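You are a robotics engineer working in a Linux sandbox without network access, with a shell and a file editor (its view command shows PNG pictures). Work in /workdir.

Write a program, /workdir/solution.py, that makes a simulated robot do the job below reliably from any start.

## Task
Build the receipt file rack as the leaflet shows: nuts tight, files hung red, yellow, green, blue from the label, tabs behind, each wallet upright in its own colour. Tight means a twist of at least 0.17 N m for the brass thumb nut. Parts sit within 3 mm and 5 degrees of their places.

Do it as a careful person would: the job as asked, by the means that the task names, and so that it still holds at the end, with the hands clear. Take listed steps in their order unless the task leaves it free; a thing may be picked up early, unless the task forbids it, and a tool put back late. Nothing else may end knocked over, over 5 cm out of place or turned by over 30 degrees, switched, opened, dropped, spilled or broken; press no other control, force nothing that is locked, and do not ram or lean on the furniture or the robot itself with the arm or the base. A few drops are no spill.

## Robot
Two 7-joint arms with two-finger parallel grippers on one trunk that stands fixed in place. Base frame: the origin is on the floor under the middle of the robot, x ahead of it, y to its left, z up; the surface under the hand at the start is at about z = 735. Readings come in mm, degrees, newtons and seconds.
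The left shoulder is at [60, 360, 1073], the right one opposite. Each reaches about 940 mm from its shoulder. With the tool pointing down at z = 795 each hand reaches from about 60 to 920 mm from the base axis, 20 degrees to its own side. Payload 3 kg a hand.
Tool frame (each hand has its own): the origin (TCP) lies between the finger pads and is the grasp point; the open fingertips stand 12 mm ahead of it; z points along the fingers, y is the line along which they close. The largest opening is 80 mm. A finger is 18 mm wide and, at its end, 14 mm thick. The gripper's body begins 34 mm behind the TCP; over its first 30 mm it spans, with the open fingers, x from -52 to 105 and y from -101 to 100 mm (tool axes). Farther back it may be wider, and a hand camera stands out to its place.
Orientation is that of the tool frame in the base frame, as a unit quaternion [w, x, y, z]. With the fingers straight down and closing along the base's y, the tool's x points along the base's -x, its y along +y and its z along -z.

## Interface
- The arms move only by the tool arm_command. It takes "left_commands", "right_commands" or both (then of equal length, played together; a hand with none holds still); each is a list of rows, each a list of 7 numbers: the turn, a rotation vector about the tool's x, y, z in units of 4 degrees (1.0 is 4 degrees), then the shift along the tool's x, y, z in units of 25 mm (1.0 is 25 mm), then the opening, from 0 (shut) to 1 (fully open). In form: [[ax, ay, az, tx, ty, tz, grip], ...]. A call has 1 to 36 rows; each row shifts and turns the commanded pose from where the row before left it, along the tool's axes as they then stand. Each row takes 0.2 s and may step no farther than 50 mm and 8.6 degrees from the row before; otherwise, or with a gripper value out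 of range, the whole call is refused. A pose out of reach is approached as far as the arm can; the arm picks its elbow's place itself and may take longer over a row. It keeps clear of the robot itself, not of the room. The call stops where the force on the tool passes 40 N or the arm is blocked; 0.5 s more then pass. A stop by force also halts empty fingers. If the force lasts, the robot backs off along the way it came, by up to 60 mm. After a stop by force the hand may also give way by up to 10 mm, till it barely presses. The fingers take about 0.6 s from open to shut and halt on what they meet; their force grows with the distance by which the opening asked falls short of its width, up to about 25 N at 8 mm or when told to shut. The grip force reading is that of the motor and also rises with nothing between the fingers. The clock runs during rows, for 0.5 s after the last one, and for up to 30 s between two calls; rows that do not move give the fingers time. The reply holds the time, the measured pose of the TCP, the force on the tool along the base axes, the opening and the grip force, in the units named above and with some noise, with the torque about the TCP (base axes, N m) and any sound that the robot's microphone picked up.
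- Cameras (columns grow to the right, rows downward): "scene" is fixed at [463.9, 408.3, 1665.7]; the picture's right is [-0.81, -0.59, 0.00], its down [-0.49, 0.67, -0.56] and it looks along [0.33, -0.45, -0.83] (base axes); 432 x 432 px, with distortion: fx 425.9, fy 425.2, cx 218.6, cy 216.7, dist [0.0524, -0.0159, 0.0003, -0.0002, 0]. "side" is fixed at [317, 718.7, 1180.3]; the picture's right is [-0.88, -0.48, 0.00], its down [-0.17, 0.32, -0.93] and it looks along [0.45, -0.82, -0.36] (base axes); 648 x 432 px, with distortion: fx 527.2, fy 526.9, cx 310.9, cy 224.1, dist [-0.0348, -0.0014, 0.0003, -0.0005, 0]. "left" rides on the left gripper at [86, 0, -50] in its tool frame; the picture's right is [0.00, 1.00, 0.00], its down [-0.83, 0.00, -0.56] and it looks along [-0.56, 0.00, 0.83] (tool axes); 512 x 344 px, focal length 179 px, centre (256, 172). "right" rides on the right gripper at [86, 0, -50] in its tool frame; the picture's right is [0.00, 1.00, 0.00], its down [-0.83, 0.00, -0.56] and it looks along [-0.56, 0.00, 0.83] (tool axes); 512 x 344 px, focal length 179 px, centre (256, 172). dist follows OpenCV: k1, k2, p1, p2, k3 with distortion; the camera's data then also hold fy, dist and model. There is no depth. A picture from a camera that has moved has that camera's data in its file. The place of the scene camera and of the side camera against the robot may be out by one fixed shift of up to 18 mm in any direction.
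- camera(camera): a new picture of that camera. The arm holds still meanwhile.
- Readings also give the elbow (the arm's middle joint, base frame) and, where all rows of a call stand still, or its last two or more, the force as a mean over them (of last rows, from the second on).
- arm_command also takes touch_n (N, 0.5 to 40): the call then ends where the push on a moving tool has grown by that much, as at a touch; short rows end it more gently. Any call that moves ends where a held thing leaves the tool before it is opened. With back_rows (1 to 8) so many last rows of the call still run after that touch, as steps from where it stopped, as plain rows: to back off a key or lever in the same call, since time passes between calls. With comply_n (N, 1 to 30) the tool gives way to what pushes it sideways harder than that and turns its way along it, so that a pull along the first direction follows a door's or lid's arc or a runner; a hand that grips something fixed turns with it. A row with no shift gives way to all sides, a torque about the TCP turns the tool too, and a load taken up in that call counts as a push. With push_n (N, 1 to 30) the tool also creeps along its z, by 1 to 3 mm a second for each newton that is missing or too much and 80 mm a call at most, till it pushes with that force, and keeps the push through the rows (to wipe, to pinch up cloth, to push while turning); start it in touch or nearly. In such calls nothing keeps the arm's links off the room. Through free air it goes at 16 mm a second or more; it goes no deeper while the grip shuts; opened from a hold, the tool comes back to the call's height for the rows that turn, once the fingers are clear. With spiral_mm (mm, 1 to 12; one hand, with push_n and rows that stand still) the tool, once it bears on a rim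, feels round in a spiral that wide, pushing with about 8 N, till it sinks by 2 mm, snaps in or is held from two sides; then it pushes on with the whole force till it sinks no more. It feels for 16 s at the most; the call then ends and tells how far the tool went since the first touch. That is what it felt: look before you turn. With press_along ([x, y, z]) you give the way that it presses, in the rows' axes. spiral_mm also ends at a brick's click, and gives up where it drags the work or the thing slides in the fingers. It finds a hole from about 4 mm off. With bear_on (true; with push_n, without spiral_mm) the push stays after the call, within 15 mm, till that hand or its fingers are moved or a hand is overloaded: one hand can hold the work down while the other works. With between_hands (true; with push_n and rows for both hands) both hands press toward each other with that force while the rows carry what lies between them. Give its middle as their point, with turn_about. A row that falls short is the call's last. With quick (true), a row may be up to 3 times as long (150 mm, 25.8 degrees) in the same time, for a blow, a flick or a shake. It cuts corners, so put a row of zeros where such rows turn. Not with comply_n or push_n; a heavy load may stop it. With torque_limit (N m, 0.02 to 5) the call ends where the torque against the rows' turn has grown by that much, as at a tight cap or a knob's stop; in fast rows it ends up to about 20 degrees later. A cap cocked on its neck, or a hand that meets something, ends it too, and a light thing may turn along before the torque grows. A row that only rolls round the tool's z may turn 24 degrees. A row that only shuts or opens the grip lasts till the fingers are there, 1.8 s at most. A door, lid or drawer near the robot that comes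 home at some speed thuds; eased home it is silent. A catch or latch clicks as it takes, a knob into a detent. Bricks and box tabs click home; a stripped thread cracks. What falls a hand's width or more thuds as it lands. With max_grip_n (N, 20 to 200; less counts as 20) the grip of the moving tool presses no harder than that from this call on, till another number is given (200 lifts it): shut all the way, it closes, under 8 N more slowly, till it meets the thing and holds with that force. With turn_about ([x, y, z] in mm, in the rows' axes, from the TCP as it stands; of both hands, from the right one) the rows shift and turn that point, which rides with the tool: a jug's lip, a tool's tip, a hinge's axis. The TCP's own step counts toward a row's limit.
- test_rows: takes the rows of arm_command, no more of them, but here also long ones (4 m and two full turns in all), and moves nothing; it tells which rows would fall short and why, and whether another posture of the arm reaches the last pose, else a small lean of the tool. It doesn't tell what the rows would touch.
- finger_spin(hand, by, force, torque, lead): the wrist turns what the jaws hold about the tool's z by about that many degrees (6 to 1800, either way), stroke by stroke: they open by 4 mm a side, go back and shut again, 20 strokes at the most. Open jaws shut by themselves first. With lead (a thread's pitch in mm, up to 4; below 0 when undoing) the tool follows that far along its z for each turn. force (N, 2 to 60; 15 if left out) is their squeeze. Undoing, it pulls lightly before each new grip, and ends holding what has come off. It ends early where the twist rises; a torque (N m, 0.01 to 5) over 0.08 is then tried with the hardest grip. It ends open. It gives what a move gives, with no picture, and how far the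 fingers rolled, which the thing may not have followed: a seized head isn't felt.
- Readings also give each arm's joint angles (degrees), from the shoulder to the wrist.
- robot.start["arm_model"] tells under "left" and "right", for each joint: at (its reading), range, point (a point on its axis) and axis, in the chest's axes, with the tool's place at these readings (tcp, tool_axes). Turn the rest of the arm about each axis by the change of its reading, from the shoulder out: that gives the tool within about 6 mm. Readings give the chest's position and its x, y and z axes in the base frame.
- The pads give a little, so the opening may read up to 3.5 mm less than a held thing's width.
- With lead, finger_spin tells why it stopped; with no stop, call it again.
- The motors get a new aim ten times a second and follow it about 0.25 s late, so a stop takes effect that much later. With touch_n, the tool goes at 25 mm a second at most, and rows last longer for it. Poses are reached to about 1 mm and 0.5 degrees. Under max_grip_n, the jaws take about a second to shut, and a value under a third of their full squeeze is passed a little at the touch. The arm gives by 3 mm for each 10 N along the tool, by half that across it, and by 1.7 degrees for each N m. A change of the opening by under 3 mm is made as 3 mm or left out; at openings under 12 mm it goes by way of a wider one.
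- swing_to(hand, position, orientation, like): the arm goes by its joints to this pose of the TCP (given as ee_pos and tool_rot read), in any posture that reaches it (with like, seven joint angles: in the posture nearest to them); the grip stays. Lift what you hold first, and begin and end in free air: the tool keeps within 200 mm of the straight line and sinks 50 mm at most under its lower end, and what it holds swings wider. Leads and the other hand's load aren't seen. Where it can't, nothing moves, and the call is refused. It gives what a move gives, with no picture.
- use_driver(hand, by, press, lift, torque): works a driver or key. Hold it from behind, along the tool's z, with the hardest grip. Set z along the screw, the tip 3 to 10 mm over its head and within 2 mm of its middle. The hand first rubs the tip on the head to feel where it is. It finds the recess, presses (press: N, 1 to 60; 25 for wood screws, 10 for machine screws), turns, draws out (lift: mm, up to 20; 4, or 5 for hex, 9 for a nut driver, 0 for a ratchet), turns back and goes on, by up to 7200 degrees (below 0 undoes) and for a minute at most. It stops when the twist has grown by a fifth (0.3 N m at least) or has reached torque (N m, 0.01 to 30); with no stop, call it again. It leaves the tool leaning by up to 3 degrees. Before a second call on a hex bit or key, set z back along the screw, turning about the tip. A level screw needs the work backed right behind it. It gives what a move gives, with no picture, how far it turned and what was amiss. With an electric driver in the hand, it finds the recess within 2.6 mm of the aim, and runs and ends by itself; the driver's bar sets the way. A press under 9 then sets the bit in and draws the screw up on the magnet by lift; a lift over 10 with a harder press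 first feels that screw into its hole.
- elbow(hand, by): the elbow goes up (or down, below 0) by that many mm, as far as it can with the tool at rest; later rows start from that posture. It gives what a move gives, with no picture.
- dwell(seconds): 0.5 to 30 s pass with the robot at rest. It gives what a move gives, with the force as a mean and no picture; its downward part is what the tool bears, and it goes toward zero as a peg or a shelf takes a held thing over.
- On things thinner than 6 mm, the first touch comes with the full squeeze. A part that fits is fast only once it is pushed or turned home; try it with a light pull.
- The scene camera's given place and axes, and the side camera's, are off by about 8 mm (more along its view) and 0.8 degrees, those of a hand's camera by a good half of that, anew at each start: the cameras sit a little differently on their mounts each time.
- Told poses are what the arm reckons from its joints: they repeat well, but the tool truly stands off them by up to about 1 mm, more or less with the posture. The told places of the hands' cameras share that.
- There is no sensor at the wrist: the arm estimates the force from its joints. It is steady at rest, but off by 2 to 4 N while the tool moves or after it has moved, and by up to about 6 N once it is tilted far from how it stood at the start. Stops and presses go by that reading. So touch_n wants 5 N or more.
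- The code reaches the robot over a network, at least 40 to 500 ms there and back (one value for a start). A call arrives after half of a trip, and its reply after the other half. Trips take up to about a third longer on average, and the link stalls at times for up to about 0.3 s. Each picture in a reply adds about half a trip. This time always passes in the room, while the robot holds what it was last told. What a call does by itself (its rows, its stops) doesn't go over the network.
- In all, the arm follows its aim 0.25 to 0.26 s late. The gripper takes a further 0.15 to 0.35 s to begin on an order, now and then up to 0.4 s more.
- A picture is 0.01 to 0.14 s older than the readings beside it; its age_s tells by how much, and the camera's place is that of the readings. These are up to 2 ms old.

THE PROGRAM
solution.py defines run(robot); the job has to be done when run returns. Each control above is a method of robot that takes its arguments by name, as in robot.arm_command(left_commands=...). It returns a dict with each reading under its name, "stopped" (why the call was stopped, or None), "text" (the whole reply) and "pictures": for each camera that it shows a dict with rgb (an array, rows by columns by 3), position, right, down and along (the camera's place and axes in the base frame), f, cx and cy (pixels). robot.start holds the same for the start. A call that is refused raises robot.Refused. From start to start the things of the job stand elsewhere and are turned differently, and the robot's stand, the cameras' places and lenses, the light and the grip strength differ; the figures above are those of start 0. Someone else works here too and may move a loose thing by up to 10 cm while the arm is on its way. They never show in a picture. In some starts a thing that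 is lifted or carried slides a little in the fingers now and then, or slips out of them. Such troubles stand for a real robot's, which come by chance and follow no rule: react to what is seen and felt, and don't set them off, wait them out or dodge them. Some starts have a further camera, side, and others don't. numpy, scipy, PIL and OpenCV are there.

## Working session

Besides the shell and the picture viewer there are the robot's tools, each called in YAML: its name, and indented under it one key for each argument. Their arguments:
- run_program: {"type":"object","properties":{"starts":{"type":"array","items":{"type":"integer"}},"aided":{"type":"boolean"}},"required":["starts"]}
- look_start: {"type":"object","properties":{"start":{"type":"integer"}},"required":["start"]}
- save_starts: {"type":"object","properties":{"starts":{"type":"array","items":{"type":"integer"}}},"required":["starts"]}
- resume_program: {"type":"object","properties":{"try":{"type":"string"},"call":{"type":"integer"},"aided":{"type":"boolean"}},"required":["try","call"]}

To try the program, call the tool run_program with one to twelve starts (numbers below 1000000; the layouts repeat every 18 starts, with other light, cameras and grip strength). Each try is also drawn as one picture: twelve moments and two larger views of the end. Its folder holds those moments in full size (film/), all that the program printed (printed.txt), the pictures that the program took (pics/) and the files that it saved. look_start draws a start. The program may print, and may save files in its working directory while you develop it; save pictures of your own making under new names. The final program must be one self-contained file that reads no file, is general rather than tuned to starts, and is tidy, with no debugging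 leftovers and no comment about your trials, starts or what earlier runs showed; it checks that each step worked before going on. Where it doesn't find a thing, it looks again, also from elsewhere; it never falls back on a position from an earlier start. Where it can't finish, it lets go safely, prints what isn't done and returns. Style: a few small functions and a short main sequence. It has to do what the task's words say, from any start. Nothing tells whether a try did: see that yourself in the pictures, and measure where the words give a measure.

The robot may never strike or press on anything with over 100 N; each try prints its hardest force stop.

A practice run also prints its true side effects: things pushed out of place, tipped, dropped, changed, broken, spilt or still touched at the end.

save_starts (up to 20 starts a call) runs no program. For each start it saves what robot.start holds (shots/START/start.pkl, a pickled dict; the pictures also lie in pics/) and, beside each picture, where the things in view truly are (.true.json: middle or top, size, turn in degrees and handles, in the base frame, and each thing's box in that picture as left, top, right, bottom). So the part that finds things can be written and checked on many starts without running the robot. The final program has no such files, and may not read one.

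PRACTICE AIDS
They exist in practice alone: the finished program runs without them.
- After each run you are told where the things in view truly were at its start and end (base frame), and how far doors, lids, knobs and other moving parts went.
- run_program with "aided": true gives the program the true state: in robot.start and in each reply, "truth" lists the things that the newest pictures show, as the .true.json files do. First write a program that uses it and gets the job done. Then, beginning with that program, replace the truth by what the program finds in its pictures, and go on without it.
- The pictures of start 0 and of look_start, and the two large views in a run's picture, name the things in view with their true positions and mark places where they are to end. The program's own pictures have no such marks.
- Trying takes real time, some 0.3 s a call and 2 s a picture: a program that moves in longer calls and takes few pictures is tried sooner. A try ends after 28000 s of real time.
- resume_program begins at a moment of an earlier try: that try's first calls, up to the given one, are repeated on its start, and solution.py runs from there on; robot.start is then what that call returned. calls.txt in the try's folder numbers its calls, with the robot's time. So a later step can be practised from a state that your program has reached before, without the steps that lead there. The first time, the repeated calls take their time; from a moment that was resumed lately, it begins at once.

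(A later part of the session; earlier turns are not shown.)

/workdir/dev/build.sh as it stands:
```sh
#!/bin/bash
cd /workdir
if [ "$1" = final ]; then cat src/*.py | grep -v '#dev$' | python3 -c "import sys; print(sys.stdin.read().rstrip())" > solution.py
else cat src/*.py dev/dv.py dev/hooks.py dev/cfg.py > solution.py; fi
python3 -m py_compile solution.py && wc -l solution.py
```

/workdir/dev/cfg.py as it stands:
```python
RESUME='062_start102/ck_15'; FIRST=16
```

```bash
cd /workdir; sed -n 1,32p runs/067_start102/log.txt | cut -c1-200
```

```text
[863] base 863 [772.24 -35.92 765.94  -0.29] 1.0
[867] locate green file 867 [795.81 172.22 869.     0.1 ] 0.88 0.71
[870]   l 9 touch_n=5 at [807.1  185.8  881.51] err [ 0.28 -0.4  -0.48] [-0.1 -0.   0.1] f [-1.2 -3.3 -1.7] t [ 0.35 -0.33  0.12] w 12.7 
[873] LOST green file [796.33 172.13 979.74   0.22  -0.02  -0.13] 0.0 after 2.5 [  0.2   0.5 111.1]
[873]   l 8  at [807.3  186.2  992.71] err [  0.5   -0.05 -92.33] [-0.1 -0.   0.1] f [-2.8 -3.5 -1.8] t [ 0.28 -0.32  0.18] w 0.0 row 5 (left hand): the held thing left the tool; the command
[873] the green file: the green file slipped out of the fingers
[873]   where send:169 <- _logged:1887 <- glide:182 <- take_file:1271 <- set_file:1338 <- attempt:1790
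[873] REPORT left [807. 186. 993.   0.  10.  -0.] False
[873] REPORT right [ 480. -350. 1040.   -0.   -0.    0.] False
[874] TRUTH []
[877] swing left [0.1  0.2  0.11] 0.11 [0.5, -20.0, 0.8, 144.8, 0.3, 55.1, 1.1]
[887] match green file [881, 884, 887] [811.05 188.97 804.2    0.48  -0.26  -0.84] 0.8 0.69 0.62
[887] flips [-1412.27  -671.64  -412.37  -657.64]
[887] hunted green file [811.33 189.88 866.69   0.48  -0.26  -0.84] 0.88
[890] base 890 [772.09 -36.17 765.93  -0.29] 1.0
[894] locate green file 894 [810.76 188.68 866.69   0.54] 0.88 0.69
[897]   l 9 touch_n=5 at [821.2  202.5  882.31] err [-0.42 -0.24  2.67] [-0.1  0.3  0.2] f [-1.7 -1.8 -1. ] t [ 0.12 -0.1   0.07] w 13.6 row 9 (left hand): TOUCH; the commanded pose now lies on the
[898]   l 1 touch_n=5 at [821.5  202.7  881.61] err [-0.11 -0.08  1.95] [0.1 0.1 0.2] f [-2.7 -1.9  1.3] t [ 0.16 -0.08  0.1 ] w 13.6 
[904] sight green file 904 [ 0.06 -0.37  0.37  0.02  0.03  0.2 ] 0.99
[906]   l 15 touch_n=5 at [ 741.1   -47.1  1006.81] err [-0.32 -0.11 -0.72] [ 0.2 -0.2 -0.1] f [ 0.4 -2.8 -3. ] t [ 0.15 -0.07  0.07] w 1.6 
[907]   l 15 touch_n=5 at [741.   -47.2  938.21] err [-0.44 -0.25  0.75] [ 0.2  0.1 -0.2] f [-1.  -2.  -0.7] t [ 0.17 -0.15  0.04] w 1.6 
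[909]   l 8 touch_n=5 at [741.3  -47.3  927.41] err [-0.18 -0.29  5.88] [ 0.1  0.2 -0.2] f [-1.1 -1.9  1.9] t [ 0.02 -0.27  0.05] w 1.6 row 7 (left hand): TOUCH; the commanded pose now lies on the
[909] hang [-45.17  -0.26 148.98 -90.14  -0.07  -0.25]
[914] file 914 [-44.76  -0.13 149.   -89.95  -0.19   0.27] 0.94 0.67
[916]   l 19 touch_n=8 at [759.7  -36.4  913.71] err [-0.44 -0.24 -0.23] [0.1 0.2 0.1] f [-1.3 -2.7 -1.3] t [ 0.12 -0.26  0.03] w 80.0 
[920] file 920 [ 17.2    0.49 149.01 -90.01   0.06   0.11] 0.95 0.6
[921] == checkpoint 16 call 921 t 1613.9
[924] base 924 [772.44 -36.08 765.93  -0.28] 1.0
[928] locate yellow file 928 [795.52 370.5  869.     0.1 ] 0.77 0.79
[931]   l 9 touch_n=5 at [780.2  384.3  861.11] err [-0.34 -0.15  0.1 ] [-0.2 -0.1 -0. ] f [-1.6 -4.2 -2.4] t [ 0.32 -0.17  0.06] w 13.0 
[937] sight yellow file 937 [-0.72  0.01 -0.32  0.18 -0.29  0.01] 0.93
[939]   l 15 touch_n=5 at [741.5  -22.4  986.61] err [-0.   -0.68 -0.57] [-0.1  0.1  0.2] f [-0.8 -2.5 -2.2] t [ 0.12 -0.11  0.13] w 1.6 
```

```bash
cd /workdir; echo LAST=None > dev/cfg.py; dev/build.sh dev
```

```text
1943 solution.py
```

run_program:
  starts: [112,113,114,115,116,117,118,119,120,121,122,123]

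```text
start 112: the program ran to its end; ended at 1952 s after 984 calls; force stops 0; side effects: none; picture: runs/068_start112/film.png
truly, at the start (base frame, mm): granite weight middle [645.0, -433.0, 759.0], turned -115.0 degrees; square post middle [720.0, -218.0, 826.0], turned -90.0 degrees; square post middle [775.0, -218.0, 826.0], turned -90.0 degrees; square post middle [830.0, -218.0, 826.0], turned -90.0 degrees; square post middle [885.0, -218.0, 826.0], turned -90.0 degrees; file rail middle [610.0, -36.0, 755.0], turned -90.0 degrees; file rail middle [657.0, -36.0, 755.0], turned -90.0 degrees; red receipt file middle [795.0, 237.0, 817.0], turned 0.0 degrees; red paper wallet middle [810.0, -333.0, 812.0], turned 0.0 degrees; yellow receipt file middle [795.0, 369.0, 817.0], turned 0.0 degrees; yellow paper wallet middle [810.0, -437.0, 812.0], turned 0.0 degrees; green receipt file middle [795.0, 171.0, 817.0], turned 0.0 degrees; green paper wallet middle [810.0, -281.0, 812.0], turned 0.0 degrees; blue receipt file middle [795.0, 303.0, 817.0], turned 0.0 degrees; blue paper wallet middle [810.0, -385.0, 812.0], turned 0.0 degrees; brass thumb nut middle [630.0, 329.0, 751.0], turned -90.0 degrees
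truly, at the end (base frame, mm): granite weight middle [802.0, -36.0, 765.0], turned -90.0 degrees; square post middle [855.0, 70.0, 832.0], turned -92.0 degrees; square post middle [691.0, 71.0, 832.0], turned -93.0 degrees; square post middle [690.0, -141.0, 832.0], turned -93.0 degrees; square post middle [854.0, -142.0, 832.0], turned -93.0 degrees; file rail middle [771.0, -142.0, 905.0], turned -179.0 degrees; file rail middle [773.0, 71.0, 905.0], turned 1.0 degrees; red receipt file middle [721.0, -36.0, 863.0], turned -91.0 degrees; red paper wallet middle [720.0, -35.0, 862.0], turned 90.0 degrees; yellow receipt file middle [756.0, -35.0, 863.0], turned -91.0 degrees; yellow paper wallet middle [755.0, -34.0, 862.0], turned 90.0 degrees; green receipt file middle [791.0, -36.0, 863.0], turned -90.0 degrees; green paper wallet middle [791.0, -36.0, 862.0], turned 89.0 degrees; blue receipt file middle [826.0, -37.0, 863.0], turned -90.0 degrees; blue paper wallet middle [825.0, -36.0, 862.0], turned 90.0 degrees; brass thumb nut middle [690.0, -141.0, 915.0], turned -47.0 degrees

start 113: the program ran to its end; ended at 1669 s after 951 calls; force stops 0; side effects: none; picture: runs/068_start113/film.png
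truly, at the start (base frame, mm): granite weight middle [626.0, -325.0, 759.0], turned 152.0 degrees; square post middle [720.0, -168.0, 826.0], turned -90.0 degrees; square post middle [775.0, -168.0, 826.0], turned -90.0 degrees; square post middle [830.0, -168.0, 826.0], turned -90.0 degrees; square post middle [885.0, -168.0, 826.0], turned -90.0 degrees; file rail middle [610.0, 14.0, 755.0], turned -90.0 degrees; file rail middle [657.0, 14.0, 755.0], turned -90.0 degrees; red receipt file middle [795.0, 287.0, 817.0], turned 0.0 degrees; red paper wallet middle [810.0, -283.0, 812.0], turned 0.0 degrees; yellow receipt file middle [795.0, 419.0, 817.0], turned 0.0 degrees; yellow paper wallet middle [810.0, -387.0, 812.0], turned 0.0 degrees; green receipt file middle [795.0, 221.0, 817.0], turned 0.0 degrees; green paper wallet middle [810.0, -231.0, 812.0], turned 0.0 degrees; blue receipt file middle [795.0, 353.0, 817.0], turned 0.0 degrees; blue paper wallet middle [810.0, -335.0, 812.0], turned 0.0 degrees; brass thumb nut middle [630.0, 379.0, 751.0], turned -90.0 degrees
truly, at the end (base frame, mm): granite weight middle [803.0, 13.0, 765.0], turned -91.0 degrees; square post middle [857.0, 119.0, 832.0], turned -92.0 degrees; square post middle [693.0, 120.0, 832.0], turned -93.0 degrees; square post middle [690.0, -92.0, 832.0], turned -94.0 degrees; square post middle [854.0, -93.0, 832.0], turned -92.0 degrees; file rail middle [771.0, -93.0, 905.0], turned 180.0 degrees; file rail middle [775.0, 119.0, 905.0], turned 0.0 degrees; red receipt file middle [725.0, 14.0, 863.0], turned -91.0 degrees; red paper wallet middle [725.0, 13.0, 862.0], turned 89.0 degrees; yellow receipt file middle [758.0, 14.0, 863.0], turned -91.0 degrees; yellow paper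 wallet middle [758.0, 14.0, 862.0], turned 89.0 degrees; green receipt file middle [791.0, 14.0, 863.0], turned -91.0 degrees; green paper wallet middle [791.0, 13.0, 862.0], turned 89.0 degrees; blue receipt file middle [829.0, 18.0, 866.0], turned -91.0 degrees; blue paper wallet middle [832.0, 15.0, 864.0], turned 89.0 degrees; brass thumb nut middle [854.0, -94.0, 915.0], turned -51.0 degrees

start 114: the program ran to its end; ended at 2156 s after 1121 calls; force stops 0; side effects: none; picture: runs/068_start114/film.png
truly, at the start (base frame, mm): granite weight middle [644.0, -354.0, 759.0], turned 119.0 degrees; square post middle [720.0, -168.0, 826.0], turned -90.0 degrees; square post middle [775.0, -168.0, 826.0], turned -90.0 degrees; square post middle [830.0, -168.0, 826.0], turned -90.0 degrees; square post middle [885.0, -168.0, 826.0], turned -90.0 degrees; file rail middle [610.0, 14.0, 755.0], turned -90.0 degrees; file rail middle [657.0, 14.0, 755.0], turned -90.0 degrees; red receipt file middle [795.0, 287.0, 817.0], turned 0.0 degrees; red paper wallet middle [810.0, -283.0, 812.0], turned 0.0 degrees; yellow receipt file middle [795.0, 419.0, 817.0], turned 0.0 degrees; yellow paper wallet middle [810.0, -387.0, 812.0], turned 0.0 degrees; green receipt file middle [795.0, 221.0, 817.0], turned 0.0 degrees; green paper wallet middle [810.0, -231.0, 812.0], turned 0.0 degrees; blue receipt file middle [795.0, 353.0, 817.0], turned 0.0 degrees; blue paper wallet middle [810.0, -335.0, 812.0], turned 0.0 degrees; brass thumb nut middle [642.0, 397.0, 751.0], turned 102.0 degrees
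truly, at the end (base frame, mm): granite weight middle [802.0, 13.0, 765.0], turned -90.0 degrees; square post middle [855.0, 119.0, 832.0], turned 87.0 degrees; square post middle [691.0, 120.0, 832.0], turned -93.0 degrees; square post middle [690.0, -92.0, 832.0], turned -93.0 degrees; square post middle [853.0, -93.0, 832.0], turned -92.0 degrees; file rail middle [770.0, -92.0, 905.0], turned -180.0 degrees; file rail middle [773.0, 120.0, 905.0], turned 0.0 degrees; red receipt file middle [720.0, 14.0, 863.0], turned -91.0 degrees; red paper wallet middle [721.0, 13.0, 862.0], turned 89.0 degrees; yellow receipt file middle [756.0, 13.0, 863.0], turned -90.0 degrees; yellow paper wallet middle [756.0, 13.0, 862.0], turned 90.0 degrees; green receipt file middle [790.0, 14.0, 863.0], turned -91.0 degrees; green paper wallet middle [791.0, 13.0, 862.0], turned 89.0 degrees; blue receipt file middle [824.0, 13.0, 863.0], turned -91.0 degrees; blue paper wallet middle [825.0, 20.0, 917.0], turned 89.0 degrees; brass thumb nut middle [690.0, -92.0, 915.0], turned 150.0 degrees
the far left post: the post slipped out of the fingers
the near right nut: the nut cannot be made out in the fingers
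the red file: the red file slipped out of the fingers
the blue wallet: a wallet does not go into its file

start 115: the program ran to its end; ended at 2282 s after 1362 calls; force stops 0; side effects: none; picture: runs/068_start115/film.png
truly, at the start (base frame, mm): granite weight middle [617.0, -306.0, 759.0], turned -13.0 degrees; square post middle [720.0, -168.0, 826.0], turned -90.0 degrees; square post middle [775.0, -168.0, 826.0], turned -90.0 degrees; square post middle [830.0, -168.0, 826.0], turned -90.0 degrees; square post middle [885.0, -168.0, 826.0], turned -90.0 degrees; file rail middle [610.0, 14.0, 755.0], turned -90.0 degrees; file rail middle [657.0, 14.0, 755.0], turned -90.0 degrees; red receipt file middle [795.0, 287.0, 817.0], turned 0.0 degrees; red paper wallet middle [810.0, -283.0, 812.0], turned 0.0 degrees; yellow receipt file middle [795.0, 419.0, 817.0], turned 0.0 degrees; yellow paper wallet middle [810.0, -387.0, 812.0], turned 0.0 degrees; green receipt file middle [795.0, 221.0, 817.0], turned 0.0 degrees; green paper wallet middle [810.0, -231.0, 812.0], turned 0.0 degrees; blue receipt file middle [795.0, 353.0, 817.0], turned 0.0 degrees; blue paper wallet middle [810.0, -335.0, 812.0], turned 0.0 degrees; brass thumb nut middle [630.0, 379.0, 751.0], turned -90.0 degrees
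truly, at the end (base frame, mm): granite weight middle [801.0, 14.0, 765.0], turned 90.0 degrees; square post middle [854.0, 120.0, 832.0], turned -90.0 degrees; square post middle [690.0, 120.0, 832.0], turned -92.0 degrees; square post middle [690.0, -93.0, 832.0], turned -93.0 degrees; square post middle [854.0, -93.0, 832.0], turned -92.0 degrees; file rail middle [771.0, -93.0, 905.0], turned -179.0 degrees; file rail middle [771.0, 120.0, 905.0], turned 1.0 degrees; red receipt file middle [614.0, 284.0, 817.0], turned -70.0 degrees; red paper wallet middle [810.0, -283.0, 812.0], turned 0.0 degrees; yellow receipt file middle [716.0, 15.0, 863.0], turned -90.0 degrees; yellow paper wallet middle [753.0, 13.0, 834.0], turned 90.0 degrees; green receipt file middle [795.0, 13.0, 863.0], turned -90.0 degrees; green paper wallet middle [788.0, 15.0, 862.0], turned 90.0 degrees; blue receipt file middle [826.0, 14.0, 863.0], turned -90.0 degrees; blue paper wallet middle [822.0, 15.0, 862.0], turned 90.0 degrees; brass thumb nut middle [690.0, -93.0, 915.0], turned -45.0 degrees
the near right nut: the nut slipped out of the fingers
the red file: a file does not go in between the rails
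the red file: the red file lies where the hands cannot get at it
the red file: a file does not go in between the rails
the red file: a file does not go in between the rails
the red file: a file does not go in between the rails
the red file: a file does not go in between the rails
the red file: a file does not go in between the rails
the red file: the red file is nowhere in sight
the red file: a file does not go in between the rails
NOT DONE the red file
the yellow wallet: the yellow wallet does not stand in its file
the yellow wallet: the yellow wallet is nowhere in sight
the yellow wallet: the yellow wallet is nowhere in sight
the yellow wallet: the grip closed to 0.0 mm on a part of 11 mm
the yellow wallet: the grip closed to 1.6 mm on a part of 11 mm
the yellow wallet: the grip closed to 1.3 mm on a part of 11 mm
the yellow wallet: the grip closed to 1.6 mm on a part of 11 mm
the yellow wallet: the yellow wallet is nowhere in sight
the yellow wallet: the yellow wallet is nowhere in sight
NOT DONE the yellow wallet

start 116: the program ran to its end; ended at 1652 s after 968 calls; force stops 0; side effects: none; picture: runs/068_start116/film.png
truly, at the start (base frame, mm): granite weight middle [623.0, -286.0, 759.0], turned -12.0 degrees; square post middle [720.0, -118.0, 826.0], turned -90.0 degrees; square post middle [775.0, -118.0, 826.0], turned -90.0 degrees; square post middle [830.0, -118.0, 826.0], turned -90.0 degrees; square post middle [885.0, -118.0, 826.0], turned -90.0 degrees; file rail middle [610.0, 64.0, 755.0], turned -90.0 degrees; file rail middle [657.0, 64.0, 755.0], turned -90.0 degrees; red receipt file middle [795.0, 337.0, 817.0], turned 0.0 degrees; red paper wallet middle [810.0, -233.0, 812.0], turned 0.0 degrees; yellow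 receipt file middle [795.0, 469.0, 817.0], turned 0.0 degrees; yellow paper wallet middle [810.0, -337.0, 812.0], turned 0.0 degrees; green receipt file middle [795.0, 271.0, 817.0], turned 0.0 degrees; green paper wallet middle [810.0, -181.0, 812.0], turned 0.0 degrees; blue receipt file middle [795.0, 403.0, 817.0], turned 0.0 degrees; blue paper wallet middle [810.0, -285.0, 812.0], turned 0.0 degrees; brass thumb nut middle [630.0, 429.0, 751.0], turned -90.0 degrees
truly, at the end (base frame, mm): granite weight middle [802.0, 62.0, 765.0], turned 90.0 degrees; square post middle [854.0, 168.0, 832.0], turned -92.0 degrees; square post middle [690.0, 168.0, 832.0], turned -92.0 degrees; square post middle [690.0, -44.0, 832.0], turned -93.0 degrees; square post middle [854.0, -44.0, 832.0], turned -92.0 degrees; file rail middle [771.0, -44.0, 905.0], turned -179.0 degrees; file rail middle [772.0, 168.0, 905.0], turned 1.0 degrees; red receipt file middle [721.0, 62.0, 863.0], turned -90.0 degrees; red paper wallet middle [721.0, 63.0, 862.0], turned 90.0 degrees; yellow receipt file middle [756.0, 63.0, 863.0], turned -90.0 degrees; yellow paper wallet middle [757.0, 64.0, 862.0], turned 90.0 degrees; green receipt file middle [790.0, 64.0, 863.0], turned -90.0 degrees; green paper wallet middle [791.0, 63.0, 862.0], turned 90.0 degrees; blue receipt file middle [823.0, 62.0, 863.0], turned -90.0 degrees; blue paper wallet middle [825.0, 63.0, 862.0], turned 90.0 degrees; brass thumb nut middle [854.0, -44.0, 915.0], turned -57.0 degrees
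the near right nut: the grip closed to 0.0 mm on a part of 22 mm

start 117: the program ran to its end; ended at 1831 s after 1064 calls; force stops 0; side effects: none; picture: runs/068_start117/film.png
truly, at the start (base frame, mm): granite weight middle [634.0, -324.0, 759.0], turned 3.0 degrees; square post middle [720.0, -168.0, 826.0], turned -90.0 degrees; square post middle [775.0, -168.0, 826.0], turned -90.0 degrees; square post middle [830.0, -168.0, 826.0], turned -90.0 degrees; square post middle [885.0, -168.0, 826.0], turned -90.0 degrees; file rail middle [610.0, 14.0, 755.0], turned -90.0 degrees; file rail middle [657.0, 14.0, 755.0], turned -90.0 degrees; red receipt file middle [795.0, 287.0, 817.0], turned 0.0 degrees; red paper wallet middle [810.0, -283.0, 812.0], turned 0.0 degrees; yellow receipt file middle [795.0, 419.0, 817.0], turned 0.0 degrees; yellow paper wallet middle [810.0, -387.0, 812.0], turned 0.0 degrees; green receipt file middle [795.0, 221.0, 817.0], turned 0.0 degrees; green paper wallet middle [810.0, -231.0, 812.0], turned 0.0 degrees; blue receipt file middle [795.0, 353.0, 817.0], turned 0.0 degrees; blue paper wallet middle [810.0, -335.0, 812.0], turned 0.0 degrees; brass thumb nut middle [618.0, 398.0, 751.0], turned 65.0 degrees
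truly, at the end (base frame, mm): granite weight middle [802.0, 13.0, 765.0], turned 90.0 degrees; square post middle [854.0, 119.0, 832.0], turned -91.0 degrees; square post middle [690.0, 118.0, 832.0], turned -92.0 degrees; square post middle [691.0, -94.0, 832.0], turned -93.0 degrees; square post middle [855.0, -93.0, 832.0], turned -92.0 degrees; file rail middle [772.0, -93.0, 905.0], turned -180.0 degrees; file rail middle [771.0, 118.0, 905.0], turned 1.0 degrees; red receipt file middle [721.0, 12.0, 863.0], turned -90.0 degrees; red paper wallet middle [722.0, 11.0, 862.0], turned 90.0 degrees; yellow receipt file middle [756.0, 11.0, 863.0], turned -90.0 degrees; yellow paper wallet middle [756.0, 12.0, 862.0], turned 90.0 degrees; green receipt file middle [789.0, 11.0, 863.0], turned -90.0 degrees; green paper wallet middle [790.0, 12.0, 862.0], turned 90.0 degrees; blue receipt file middle [824.0, 12.0, 863.0], turned -90.0 degrees; blue paper wallet middle [824.0, 12.0, 862.0], turned 90.0 degrees; brass thumb nut middle [855.0, -93.0, 915.0], turned 111.0 degrees
the near right nut: the nut slipped out of the fingers

start 118: the program ran to its end; ended at 1821 s after 989 calls; force stops 0; side effects: none; picture: runs/068_start118/film.png
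truly, at the start (base frame, mm): granite weight middle [644.0, -322.0, 759.0], turned 55.0 degrees; square post middle [720.0, -168.0, 826.0], turned -90.0 degrees; square post middle [775.0, -168.0, 826.0], turned -90.0 degrees; square post middle [830.0, -168.0, 826.0], turned -90.0 degrees; square post middle [885.0, -168.0, 826.0], turned -90.0 degrees; file rail middle [610.0, 14.0, 755.0], turned -90.0 degrees; file rail middle [657.0, 14.0, 755.0], turned -90.0 degrees; red receipt file middle [795.0, 287.0, 817.0], turned 0.0 degrees; red paper wallet middle [810.0, -283.0, 812.0], turned 0.0 degrees; yellow receipt file middle [795.0, 419.0, 817.0], turned 0.0 degrees; yellow paper wallet middle [810.0, -387.0, 812.0], turned 0.0 degrees; green receipt file middle [795.0, 221.0, 817.0], turned 0.0 degrees; green paper wallet middle [810.0, -231.0, 812.0], turned 0.0 degrees; blue receipt file middle [795.0, 353.0, 817.0], turned 0.0 degrees; blue paper wallet middle [810.0, -335.0, 812.0], turned 0.0 degrees; brass thumb nut middle [630.0, 379.0, 751.0], turned -90.0 degrees
truly, at the end (base frame, mm): granite weight middle [802.0, 12.0, 765.0], turned 90.0 degrees; square post middle [855.0, 118.0, 832.0], turned -92.0 degrees; square post middle [691.0, 118.0, 832.0], turned -93.0 degrees; square post middle [690.0, -94.0, 832.0], turned -93.0 degrees; square post middle [854.0, -95.0, 832.0], turned -93.0 degrees; file rail middle [771.0, -94.0, 905.0], turned 179.0 degrees; file rail middle [773.0, 118.0, 905.0], turned 1.0 degrees; red receipt file middle [721.0, 12.0, 863.0], turned -90.0 degrees; red paper wallet middle [721.0, 12.0, 862.0], turned 90.0 degrees; yellow receipt file middle [755.0, 12.0, 863.0], turned -90.0 degrees; yellow paper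 wallet middle [755.0, 11.0, 862.0], turned 90.0 degrees; green receipt file middle [788.0, 12.0, 863.0], turned -90.0 degrees; green paper wallet middle [788.0, 12.0, 862.0], turned 90.0 degrees; blue receipt file middle [824.0, 12.0, 863.0], turned -90.0 degrees; blue paper wallet middle [824.0, 12.0, 862.0], turned 90.0 degrees; brass thumb nut middle [690.0, -94.0, 915.0], turned -46.0 degrees
the near right nut: the nut slipped out of the fingers

start 119: the program ran to its end; ended at 2903 s after 1371 calls; force stops 0; side effects: none; picture: runs/068_start119/film.png
truly, at the start (base frame, mm): granite weight middle [638.0, -258.0, 759.0], turned -114.0 degrees; square post middle [720.0, -168.0, 826.0], turned -90.0 degrees; square post middle [775.0, -168.0, 826.0], turned -90.0 degrees; square post middle [830.0, -168.0, 826.0], turned -90.0 degrees; square post middle [885.0, -168.0, 826.0], turned -90.0 degrees; file rail middle [610.0, 14.0, 755.0], turned -90.0 degrees; file rail middle [657.0, 14.0, 755.0], turned -90.0 degrees; red receipt file middle [795.0, 287.0, 817.0], turned 0.0 degrees; red paper wallet middle [810.0, -283.0, 812.0], turned 0.0 degrees; yellow receipt file middle [795.0, 419.0, 817.0], turned 0.0 degrees; yellow paper wallet middle [810.0, -387.0, 812.0], turned 0.0 degrees; green receipt file middle [795.0, 221.0, 817.0], turned 0.0 degrees; green paper wallet middle [810.0, -231.0, 812.0], turned 0.0 degrees; blue receipt file middle [795.0, 353.0, 817.0], turned 0.0 degrees; blue paper wallet middle [810.0, -335.0, 812.0], turned 0.0 degrees; brass thumb nut middle [630.0, 379.0, 751.0], turned -90.0 degrees
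truly, at the end (base frame, mm): granite weight middle [802.0, 13.0, 765.0], turned -91.0 degrees; square post middle [855.0, 119.0, 832.0], turned -93.0 degrees; square post middle [691.0, 120.0, 832.0], turned 87.0 degrees; square post middle [689.0, -92.0, 832.0], turned -94.0 degrees; square post middle [853.0, -93.0, 832.0], turned -93.0 degrees; file rail middle [770.0, -93.0, 905.0], turned -180.0 degrees; file rail middle [774.0, 118.0, 905.0], turned -1.0 degrees; red receipt file middle [722.0, 14.0, 863.0], turned -90.0 degrees; red paper wallet middle [722.0, 15.0, 862.0], turned 89.0 degrees; yellow receipt file middle [756.0, 13.0, 863.0], turned -90.0 degrees; yellow paper wallet middle [757.0, 14.0, 862.0], turned 89.0 degrees; green receipt file middle [789.0, 14.0, 863.0], turned -90.0 degrees; green paper wallet middle [791.0, 13.0, 862.0], turned 89.0 degrees; blue receipt file middle [824.0, 16.0, 863.0], turned -90.0 degrees; blue paper wallet middle [823.0, 14.0, 862.0], turned 89.0 degrees; brass thumb nut middle [689.0, -92.0, 915.0], turned -48.0 degrees
the weight: the right hand met something on its way
the weight: the weight slipped out of the fingers
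the near left post: the post slipped out of the fingers
the near left post: the post slipped out of the fingers
the far right nut: the nut slipped out of the fingers
the far right nut: the nut slipped out of the fingers
the far right nut: the nut slipped out of the fingers
the green wallet: the green wallet slipped out of the fingers
the green wallet: no place is free to look from

start 120: the program ran to its end; ended at 2004 s after 892 calls; force stops 0; side effects: none; picture: runs/068_start120/film.png
truly, at the start (base frame, mm): granite weight middle [640.0, -326.0, 759.0], turned -90.0 degrees; square post middle [720.0, -218.0, 826.0], turned -90.0 degrees; square post middle [775.0, -218.0, 826.0], turned -90.0 degrees; square post middle [830.0, -218.0, 826.0], turned -90.0 degrees; square post middle [885.0, -218.0, 826.0], turned -90.0 degrees; file rail middle [610.0, -36.0, 755.0], turned -90.0 degrees; file rail middle [657.0, -36.0, 755.0], turned -90.0 degrees; red receipt file middle [795.0, 237.0, 817.0], turned 0.0 degrees; red paper wallet middle [810.0, -333.0, 812.0], turned 0.0 degrees; yellow receipt file middle [795.0, 369.0, 817.0], turned 0.0 degrees; yellow paper wallet middle [810.0, -437.0, 812.0], turned 0.0 degrees; green receipt file middle [795.0, 171.0, 817.0], turned 0.0 degrees; green paper wallet middle [810.0, -281.0, 812.0], turned 0.0 degrees; blue receipt file middle [795.0, 303.0, 817.0], turned 0.0 degrees; blue paper wallet middle [810.0, -385.0, 812.0], turned 0.0 degrees; brass thumb nut middle [630.0, 329.0, 751.0], turned -90.0 degrees
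truly, at the end (base frame, mm): granite weight middle [802.0, -38.0, 765.0], turned 90.0 degrees; square post middle [855.0, 69.0, 832.0], turned -92.0 degrees; square post middle [690.0, 69.0, 832.0], turned -93.0 degrees; square post middle [689.0, -143.0, 832.0], turned -93.0 degrees; square post middle [854.0, -143.0, 832.0], turned -92.0 degrees; file rail middle [771.0, -143.0, 905.0], turned -179.0 degrees; file rail middle [773.0, 69.0, 905.0], turned 1.0 degrees; red receipt file middle [721.0, -37.0, 863.0], turned -90.0 degrees; red paper wallet middle [721.0, -38.0, 862.0], turned 90.0 degrees; yellow receipt file middle [754.0, -38.0, 863.0], turned -90.0 degrees; yellow paper wallet middle [754.0, -39.0, 862.0], turned 90.0 degrees; green receipt file middle [787.0, -37.0, 863.0], turned -90.0 degrees; green paper wallet middle [788.0, -37.0, 862.0], turned 90.0 degrees; blue receipt file middle [822.0, -37.0, 863.0], turned -90.0 degrees; blue paper wallet middle [822.0, -37.0, 862.0], turned 90.0 degrees; brass thumb nut middle [689.0, -143.0, 915.0], turned -54.0 degrees

start 121: the program ran to its end; ended at 1825 s after 995 calls; force stops 0; side effects: none; picture: runs/068_start121/film.png
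truly, at the start (base frame, mm): granite weight middle [615.0, -300.0, 759.0], turned -134.0 degrees; square post middle [720.0, -218.0, 826.0], turned -90.0 degrees; square post middle [775.0, -218.0, 826.0], turned -90.0 degrees; square post middle [830.0, -218.0, 826.0], turned -90.0 degrees; square post middle [885.0, -218.0, 826.0], turned -90.0 degrees; file rail middle [610.0, -36.0, 755.0], turned -90.0 degrees; file rail middle [657.0, -36.0, 755.0], turned -90.0 degrees; red receipt file middle [795.0, 237.0, 817.0], turned 0.0 degrees; red paper wallet middle [810.0, -333.0, 812.0], turned 0.0 degrees; yellow receipt file middle [795.0, 369.0, 817.0], turned 0.0 degrees; yellow paper wallet middle [810.0, -437.0, 812.0], turned 0.0 degrees; green receipt file middle [795.0, 171.0, 817.0], turned 0.0 degrees; green paper wallet middle [810.0, -281.0, 812.0], turned 0.0 degrees; blue receipt file middle [795.0, 303.0, 817.0], turned 0.0 degrees; blue paper wallet middle [810.0, -385.0, 812.0], turned 0.0 degrees; brass thumb nut middle [630.0, 329.0, 751.0], turned -90.0 degrees
truly, at the end (base frame, mm): granite weight middle [802.0, -37.0, 765.0], turned -90.0 degrees; square post middle [855.0, 69.0, 832.0], turned -91.0 degrees; square post middle [692.0, 70.0, 832.0], turned -92.0 degrees; square post middle [690.0, -142.0, 832.0], turned -93.0 degrees; square post middle [854.0, -143.0, 832.0], turned -92.0 degrees; file rail middle [771.0, -142.0, 905.0], turned -180.0 degrees; file rail middle [773.0, 69.0, 905.0], turned 0.0 degrees; red receipt file middle [721.0, -36.0, 863.0], turned -90.0 degrees; red paper wallet middle [721.0, -36.0, 862.0], turned 90.0 degrees; yellow receipt file middle [757.0, -37.0, 863.0], turned -90.0 degrees;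 yellow paper wallet middle [759.0, -35.0, 862.0], turned 90.0 degrees; green receipt file middle [791.0, -37.0, 863.0], turned -90.0 degrees; green paper wallet middle [790.0, -36.0, 862.0], turned 90.0 degrees; blue receipt file middle [824.0, -36.0, 863.0], turned -90.0 degrees; blue paper wallet middle [824.0, -35.0, 862.0], turned 90.0 degrees; brass thumb nut middle [854.0, -143.0, 915.0], turned -52.0 degrees
the far left nut: the grip closed to 0.0 mm on a part of 22 mm
the near right nut: the nut slipped out of the fingers

start 122: the program ran to its end; ended at 1356 s after 744 calls; force stops 0; side effects: none; picture: runs/068_start122/film.png
truly, at the start (base frame, mm): granite weight middle [673.0, -292.0, 759.0], turned 99.0 degrees; square post middle [720.0, -168.0, 826.0], turned -90.0 degrees; square post middle [775.0, -168.0, 826.0], turned -90.0 degrees; square post middle [830.0, -168.0, 826.0], turned -90.0 degrees; square post middle [885.0, -168.0, 826.0], turned -90.0 degrees; file rail middle [610.0, 14.0, 755.0], turned -90.0 degrees; file rail middle [657.0, 14.0, 755.0], turned -90.0 degrees; red receipt file middle [795.0, 287.0, 817.0], turned 0.0 degrees; red paper wallet middle [810.0, -283.0, 812.0], turned 0.0 degrees; yellow receipt file middle [795.0, 419.0, 817.0], turned 0.0 degrees; yellow paper wallet middle [810.0, -387.0, 812.0], turned 0.0 degrees; green receipt file middle [795.0, 221.0, 817.0], turned 0.0 degrees; green paper wallet middle [810.0, -231.0, 812.0], turned 0.0 degrees; blue receipt file middle [795.0, 353.0, 817.0], turned 0.0 degrees; blue paper wallet middle [810.0, -335.0, 812.0], turned 0.0 degrees; brass thumb nut middle [630.0, 379.0, 751.0], turned -90.0 degrees
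truly, at the end (base frame, mm): granite weight middle [802.0, 13.0, 765.0], turned -90.0 degrees; square post middle [854.0, 120.0, 832.0], turned -92.0 degrees; square post middle [690.0, 120.0, 832.0], turned -93.0 degrees; square post middle [690.0, -94.0, 832.0], turned -90.0 degrees; square post middle [854.0, -92.0, 832.0], turned -91.0 degrees; file rail middle [772.0, -93.0, 905.0], turned -178.0 degrees; file rail middle [772.0, 120.0, 905.0], turned 1.0 degrees; red receipt file middle [795.0, 287.0, 817.0], turned 0.0 degrees; red paper wallet middle [810.0, -283.0, 812.0], turned 0.0 degrees; yellow receipt file middle [795.0, 419.0, 817.0], turned 0.0 degrees; yellow paper wallet middle [810.0, -387.0, 812.0], turned 0.0 degrees; green receipt file middle [795.0, 221.0, 817.0], turned 0.0 degrees; green paper wallet middle [810.0, -231.0, 812.0], turned 0.0 degrees; blue receipt file middle [795.0, 353.0, 817.0], turned 0.0 degrees; blue paper wallet middle [810.0, -335.0, 812.0], turned 0.0 degrees; brass thumb nut middle [680.0, 368.0, 751.0], turned -88.0 degrees
the near right nut: the grip closed to 0.0 mm on a part of 22 mm
the near right nut: the nut lies where the hands cannot get at it
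the near right nut: the nut lies where the hands cannot get at it
the near right nut: the nut lies where the hands cannot get at it
the near right nut: the nut lies where the hands cannot get at it
the near right nut: the nut lies where the hands cannot get at it
the near right nut: the nut lies where the hands cannot get at it
the near right nut: the nut is nowhere in sight
the near right nut: the nut lies where the hands cannot get at it
NOT DONE the near right nut

start 123: the program ran to its end; ended at 1823 s after 895 calls; force stops 0; side effects: none; picture: runs/068_start123/film.png
truly, at the start (base frame, mm): granite weight middle [627.0, -383.0, 759.0], turned -169.0 degrees; square post middle [720.0, -168.0, 826.0], turned -90.0 degrees; square post middle [775.0, -168.0, 826.0], turned -90.0 degrees; square post middle [830.0, -168.0, 826.0], turned -90.0 degrees; square post middle [885.0, -168.0, 826.0], turned -90.0 degrees; file rail middle [610.0, 14.0, 755.0], turned -90.0 degrees; file rail middle [657.0, 14.0, 755.0], turned -90.0 degrees; red receipt file middle [795.0, 287.0, 817.0], turned 0.0 degrees; red paper wallet middle [810.0, -283.0, 812.0], turned 0.0 degrees; yellow receipt file middle [795.0, 419.0, 817.0], turned 0.0 degrees; yellow paper wallet middle [810.0, -387.0, 812.0], turned 0.0 degrees; green receipt file middle [795.0, 221.0, 817.0], turned 0.0 degrees; green paper wallet middle [810.0, -231.0, 812.0], turned 0.0 degrees; blue receipt file middle [795.0, 353.0, 817.0], turned 0.0 degrees; blue paper wallet middle [810.0, -335.0, 812.0], turned 0.0 degrees; brass thumb nut middle [630.0, 397.0, 751.0], turned -14.0 degrees
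truly, at the end (base frame, mm): granite weight middle [802.0, 13.0, 765.0], turned -90.0 degrees; square post middle [854.0, 118.0, 832.0], turned -91.0 degrees; square post middle [691.0, 118.0, 832.0], turned -92.0 degrees; square post middle [691.0, -94.0, 832.0], turned -93.0 degrees; square post middle [854.0, -94.0, 832.0], turned -93.0 degrees; file rail middle [772.0, -93.0, 905.0], turned -180.0 degrees; file rail middle [772.0, 118.0, 905.0], turned 0.0 degrees; red receipt file middle [722.0, 11.0, 863.0], turned -90.0 degrees; red paper wallet middle [723.0, 11.0, 862.0], turned 90.0 degrees; yellow receipt file middle [755.0, 11.0, 863.0], turned -90.0 degrees; yellow paper wallet middle [755.0, 11.0, 862.0], turned 90.0 degrees; green receipt file middle [789.0, 13.0, 863.0], turned -90.0 degrees; green paper wallet middle [790.0, 12.0, 862.0], turned 90.0 degrees; blue receipt file middle [823.0, 12.0, 863.0], turned -90.0 degrees; blue paper wallet middle [823.0, 12.0, 862.0], turned 90.0 degrees; brass thumb nut middle [691.0, -94.0, 915.0], turned 32.0 degrees
```

```bash
cd /workdir; sed -n '/checkpoint 14/,$p' runs/068_start113/log.txt | cut -c1-210
```

```text
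[674] == checkpoint 14 call 674 t 1256.9
[676] swing right [-0.03 -0.15 -0.24] 0.26 [0.5, -20.3, 0.9, 145.0, 0.4, 55.1, 1.2]
[679] base 679 [775.13  13.93 765.99  -0.6 ] 1.0
[683] locate blue file 683 [797.33 354.02 869.    -0.05] 0.89 0.85
[686]   l 9 touch_n=5 at [853.   368.2  881.55] err [ 0.14  0.27 -0.44] [0.  0.2 0.1] f [-3.  -0.4  1.5] t [-0.23 -0.48  0.14] w 13.5 
[692] sight blue file 692 [ 0.19 -1.14 -2.46  0.21  0.45  1.68] 1.06
[694]   l 15 touch_n=5 at [ 745.3   -41.1  1008.45] err [ 0.36  0.22 -1.12] [ 0.  -0.1  0.3] f [-1.8  0.6  0. ] t [-0.32 -0.28  0.11] w 1.7 
[695]   l 14 touch_n=5 at [745.2  -41.7  938.85] err [ 0.25 -0.38 -0.72] [ 0.  -0.1  0.3] f [-3.6 -0.7  0.4] t [-0.23 -0.44  0.09] w 1.7 
[697]   l 8 touch_n=5 at [745.5  -41.2  931.85] err [0.53 0.08 8.32] [-0.4  0.   0.1] f [-0.9  0.8  0.5] t [-0.48 -0.05  0.04] w 1.7 row 6 (left hand): TOUCH; the commanded pose now lies on the
[697] hang [-44.54  -0.01 150.95 -89.9    0.35  -0.04]
[702] file 702 [-41.29   0.67 149.   -89.26  -0.5    0.18] 0.96 0.37
[704]   l 26 touch_n=8 at [797.6   14.4  913.85] err [ 0.44  0.71 -0.12] [0.  0.3 0.1] f [-1.7 -0.4  1.8] t [-0.31 -0.27  0.09] w 79.5 
[708] file 708 [ 53.19   4.98 149.01 -89.26   0.47   0.69] 0.96 0.44
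[709] == checkpoint 15 call 709 t 1315.0
[712] base 712 [775.48  14.44 765.99  -0.56] 1.0
[716] locate green file 716 [797.24 223.07 869.     0.87] 0.86 0.72
[719]   l 9 touch_n=5 at [808.3  238.5  882.35] err [0.21 1.31 0.38] [ 0.   0.2 -0.1] f [-0.8 -0.2  2.7] t [-0.27 -0.19 -0.07] w 12.5 
[725] sight green file 725 [ 0.03 -1.31 -3.98  0.08  0.05 -0.09] 1.0
[727]   l 15 touch_n=5 at [ 746.6     4.2  1011.95] err [ 0.92  0.53 -0.01] [-0.   0.1 -0.2] f [-1.7  0.6 -0.5] t [-0.48 -0.28  0.03] w 1.7 
[728]   l 14 touch_n=5 at [746.     4.   942.25] err [0.34 0.33 0.24] [-0.   0.1 -0.2] f [-2.3  1.   0.7] t [-0.42 -0.35 -0.01] w 1.7 
[730]   l 9 touch_n=5 at [746.4    3.9  931.05] err [0.73 0.2  5.09] [-0.8  0.1 -0.3] f [-2.8  0.3  2.1] t [-0.43 -0.53  0.05] w 1.7 row 9 (left hand): TOUCH; the commanded pose now lies on the
[730] hang [-44.22   0.07 147.97 -90.34   0.77  -0.16]
[735] file 735 [-40.69   3.45 149.   -90.02   0.82   0.28] 0.94 0.46
[738]   l 9 touch_n=5 at [749.5   33.5  906.45] err [ 0.47  0.47 -0.39] [-0.   0.2 -0.1] f [-0.8 -0.6  0.2] t [-0.25 -0.16  0.06] w 9.6 
[743]   l 9 touch_n=5 at [744.8   29.6  904.45] err [ 0.22 -0.18  3.5 ] [ 0.2 -0.  -0. ] f [-1.2  1.5  1.1] t [-0.58 -0.22 -0.05] w 1.7 row 9 (left hand): TOUCH; the commanded pose now lies on the
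[743] hang [-44.83  -0.16 146.42 -90.02  -0.18  -0.03]
[748] file 748 [-43.67  -2.17 149.   -89.69  -0.23   0.38] 0.96 0.67
[751]   l 9 touch_n=5 at [746.2   27.4  906.65] err [ 0.31 -0.3  -0.48] [-0.2  0.1 -0.1] f [-2.4  1.9 -0.4] t [-0.63 -0.44  0.  ] w 9.6 
[756]   l 8 touch_n=5 at [744.7   29.7  907.15] err [ 0.09 -0.07  6.14] [ 0.  -0.1 -0.4] f [-0.7  0.5  2.6] t [-0.24 -0.12  0.17] w 1.7 row 7 (left hand): TOUCH; the commanded pose now lies on the
[756] hang [-45.04   0.04 149.12 -90.33  -0.02   0.16]
[761] file 761 [-43.72   0.44 149.01 -90.21  -0.09   0.33] 0.95 0.68
[763]   l 18 touch_n=8 at [763.    15.2  914.05] err [-0.47  0.68  0.01] [ 0.3 -0.1 -0.1] f [-2.1 -0.6  1.6] t [-0.24 -0.39  0.04] w 79.9 
[767] file 767 [ 17.65   1.04 149.02 -90.19   0.07   0.29] 0.95 0.73
[768] == checkpoint 16 call 768 t 1405.7
[771] base 771 [775.37  14.15 765.99  -0.59] 1.0
[775] locate yellow file 775 [796.98 421.22 869.     0.69] 0.78 0.74
[778]   l 9 touch_n=5 at [782.8  435.6  861.75] err [0.95 0.52 0.75] [ 0.4 -0.1 -0.1] f [-2.5 -0.4  0.7] t [-0.17 -0.41 -0.07] w 12.9 
[784] sight yellow file 784 [-1.46 -1.18 -2.3   0.11  0.58 -1.18] 0.69
[786]   l 15 touch_n=5 at [746.1   28.2  989.65] err [ 0.31  0.17 -0.09] [-0.1 -0.1 -0.1] f [-2.1  0.1 -1. ] t [-0.32 -0.16  0.17] w 1.7 
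[787]   l 15 touch_n=5 at [745.3   28.9  919.65] err [-0.51  0.91 -0.14] [-0.1 -0.1 -0.1] f [-1.7 -0.5 -0.4] t [-0.28 -0.23 -0.03] w 1.7 
[789]   l 9 touch_n=5 at [746.2   28.6  910.85] err [0.36 0.54 7.09] [-0.2 -0.1 -0.3] f [-2.2 -1.2 -0.7] t [-0.32 -0.25  0.01] w 1.7 row 8 (left hand): TOUCH; the commanded pose now lies on the
[789] hang [-44.7    0.68 150.13 -90.26   0.23   0.12]
[794] file 794 [-42.28   1.52 149.01 -90.47   0.24   0.4 ] 0.95 0.75
[796]   l 10 touch_n=8 at [729.2   15.1  914.45] err [-0.19  0.53  0.46] [ 0.1 -0.3 -0.1] f [-1.1 -1.5  0.5] t [-0.05 -0.28  0.11] w 79.9 
[800] file 800 [-16.2    0.79 149.01 -90.43   0.37   0.39] 0.96 0.66
[801] == checkpoint 17 call 801 t 1453.0
[804] base 804 [775.58  14.12 765.98  -0.71] 1.0
[808] locate red file 808 [797.33 287.92 869.    -0.07] 0.92 0.79
[811]   l 9 touch_n=5 at [783.2  274.9  862.35] err [0.86 0.95 1.31] [ 0.1  0.  -0.1] f [-1.5  0.7  1.2] t [-0.44 -0.19 -0.1 ] w 12.9 
[817] sight red file 817 [-2.97  0.91 -0.91  0.07 -0.83 -1.68] 0.8
[819]   l 15 touch_n=5 at [710.    27.4  987.75] err [-0.07  0.48  0.48] [ 0.3 -0.  -0.1] f [-1.   1.1  0.1] t [-0.5  -0.21  0.  ] w 1.7 
[820]   l 14 touch_n=5 at [710.1   27.2  918.05] err [0.05 0.31 0.74] [ 0.3 -0.  -0.1] f [-2.8 -1.   0.1] t [-0.16 -0.35  0.27] w 1.7 
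[822]   l 9 touch_n=5 at [710.6   27.7  909.15] err [0.58 0.81 7.84] [ 0.4 -0.  -0.1] f [-1.6  0.8  0.5] t [-0.19 -0.22 -0.03] w 1.7 row 7 (left hand): TOUCH; the commanded pose now lies on the
[822] hang [-50.48   0.76 150.78 -90.02  -0.45   0.03]
[827] file 827 [-49.5    0.16 149.01 -90.36   0.22   0.44] 0.95 0.64
[828] == checkpoint 18 call 828 t 1492.0
[830] swing left [-0.2   0.4   0.05] 0.0 [0.5, -20.0, 0.7, 144.7, 0.3, 55.3, 1.0]
[834] locate green wallet 834 [ 812.68 -230.23  880.      0.01] 0.89 0.85
[837]   r 8 touch_n=5 at [ 746.87 -230.35  867.26] err [-0.78 -0.16 -0.72] [-0.   0.1  0.1] f [-1.9  1.5  1.9] t [-0.33  0.02 -0.2 ] w 28.1 
[844] sight green wallet 844 [ 2.34 -0.3  -0.37  0.01 -0.39  0.07] 0.84
[846]   r 7 touch_n=5 at [ 791.77  -51.35 1032.86] err [-0.35  0.2  -0.96] [0.2 0.  0.1] f [-0.4  0.1  2.2] t [-0.16 -0.19  0.18] w 10.9 
[847]   r 7 touch_n=5 at [791.07 -51.25 998.96] err [-1.    0.32 -0.73] [0.2 0.  0.1] f [-3.1 -0.5  3.8] t [-0.26 -0.42 -0.12] w 10.9 
[848]   r 7 touch_n=5 at [791.37 -51.15 964.86] err [-0.76  0.35 -0.76] [0.2 0.  0.1] f [-1.4 -0.7  2.2] t [-0.2  -0.11 -0.07] w 10.9 
[849]   r 7 touch_n=5 at [791.57 -50.95 930.76] err [-0.52  0.57 -0.73] [0.2 0.  0.1] f [-2.1 -0.6  1.8] t [-0.19 -0.25 -0.02] w 10.9 
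[851] wallet [-0.28  0.17 14.29  0.19  0.28 -0.01]
[857] filed 857 0.93
[858] == checkpoint 19 call 858 t 1536.3
[862] locate red wallet 862 [ 812.97 -282.37  880.      0.05] 0.97 0.87
[865]   r 8 touch_n=5 at [ 747.07 -282.95  869.16] err [-0.91 -0.51  1.16] [-0.3  0.  -0. ] f [-3.5  2.   3.9] t [-0.39 -0.08 -0.08] w 27.7 
[872] sight red wallet 872 [-0.03 -0.63 -1.03  0.02  0.69  0.36] 0.84
[874]   r 7 touch_n=5 at [ 724.77  -48.25 1035.56] err [0.04 0.75 0.38] [-0.1 -0.  -0.2] f [-2.5 -0.9  1.3] t [-0.02 -0.34 -0.02] w 10.9 
[875]   r 7 touch_n=5 at [ 724.67  -48.75 1000.96] err [-0.06  0.27  0.31] [-0.1 -0.  -0.2] f [-1.  -0.4  2.4] t [-0.33 -0.26  0.08] w 10.9 
[876]   r 7 touch_n=5 at [724.37 -49.15 965.86] err [-0.36 -0.16 -0.17] [-0.1 -0.  -0.2] f [-0.7  0.6  1.7] t [-0.37 -0.1  -0.1 ] w 10.9 
[877]   r 7 touch_n=5 at [724.57 -49.45 931.76] err [-0.16 -0.44  0.26] [-0.1 -0.  -0.2] f [-2.2 -0.1  2.2] t [-0.18 -0.28 -0.2 ] w 10.9 
[878] wallet [-0.37 -0.23 12.06 -0.23 -0.1  -0.02]
[884] filed 884 1.0
[885] == checkpoint 20 call 885 t 1573.2
[887] swing right [-0.13  0.05 -0.44] 0.26 [0.8, -20.4, 0.6, 145.1, 0.3, 55.0, 1.1]
[891] locate blue wallet 891 [ 812.53 -334.2   880.      0.06] 0.95 0.81
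[894]   r 8 touch_n=5 at [ 746.97 -334.25  867.46] err [-0.56  0.02 -0.49] [-0.2  0.4 -0.2] f [-2.3  0.6  2.4] t [-0.07 -0.03 -0.07] w 27.7 
[902] sight blue wallet 902 [ 0.15 -0.44  0.76  0.01  0.44  0.33] 0.92
[904]   r 6 touch_n=5 at [ 828.57  -48.85 1037.86] err [ 0.97 -0.88 -1.27] [0.3 0.1 0.1] f [-2.9 -1.7  1.9] t [-0.07 -0.35 -0.05] w 10.9 
[905]   r 6 touch_n=5 at [ 828.57  -49.05 1009.96] err [ 0.99 -1.09 -0.62] [-0.1  0.3  0. ] f [-3.3 -0.8  1.4] t [-0.1  -0.26 -0.08] w 10.9 
[906]   r 6 touch_n=5 at [828.57 -48.45 981.36] err [ 0.9  -0.49 -0.68] [-0.1  0.3  0. ] f [-0.5  0.6  1.9] t [-0.33 -0.1  -0.08] w 10.9 
[907]   r 6 touch_n=5 at [828.57 -48.25 955.16] err [ 0.92 -0.3   1.66] [0.  0.1 0.1] f [-3.1  0.   5.7] t [-0.28 -0.36 -0.25] w 10.9 
[909] wallet [-0.46 -0.48 37.15 -0.03  0.01 -0.45]
[915] filed 915 1.0
[916] == checkpoint 21 call 916 t 1619.8
[921] locate yellow wallet 921 [ 812.75 -386.33  880.      0.1 ] 0.93 0.88
[924]   r 8 touch_n=5 at [ 748.37 -387.05  868.26] err [ 0.58 -0.64  0.24] [-0.2 -0.  -0.4] f [-3.6 -1.5  2. ] t [ 0.2  -0.17  0.05] w 27.7 
[931] sight yellow wallet 931 [-0.39 -0.62  0.07  0.01 -0.08  0.26] 0.89
[934]   r 7 touch_n=5 at [ 758.27  -48.05 1033.26] err [ 0.23  0.55 -0.5 ] [-0.1 -0.3  0.2] f [-1.9 -1.   1.7] t [-0.22 -0.38  0.08] w 10.9 
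[935]   r 7 touch_n=5 at [758.47 -47.65 999.96] err [0.45 0.97 0.3 ] [-0.1 -0.3  0.2] f [-2.6 -0.9  1.2] t [-0.15 -0.43 -0.06] w 10.9 
[936]   r 7 touch_n=5 at [758.87 -47.45 965.26] err [ 0.87  1.12 -0.36] [-0.1 -0.3  0.2] f [-5.1  1.2  0.4] t [-0.31 -0.54 -0.2 ] w 10.9 
[937]   r 7 touch_n=5 at [758.27 -47.55 930.56] err [ 0.3   0.99 -0.88] [-0.1 -0.3  0.2] f [-1.6 -1.   2. ] t [-0.11 -0.44 -0.07] w 10.9 
[939] wallet [-0.5  -0.   13.82  0.14  0.08  0.02]
[945] filed 945 1.0
[946] == checkpoint 22 call 946 t 1660.5
[950] swing right [0.17 0.25 0.16] 0.32 [0.9, -20.2, 0.5, 144.9, 0.4, 55.4, 0.9]
[951] == checkpoint end call 951 t 1668.9
```

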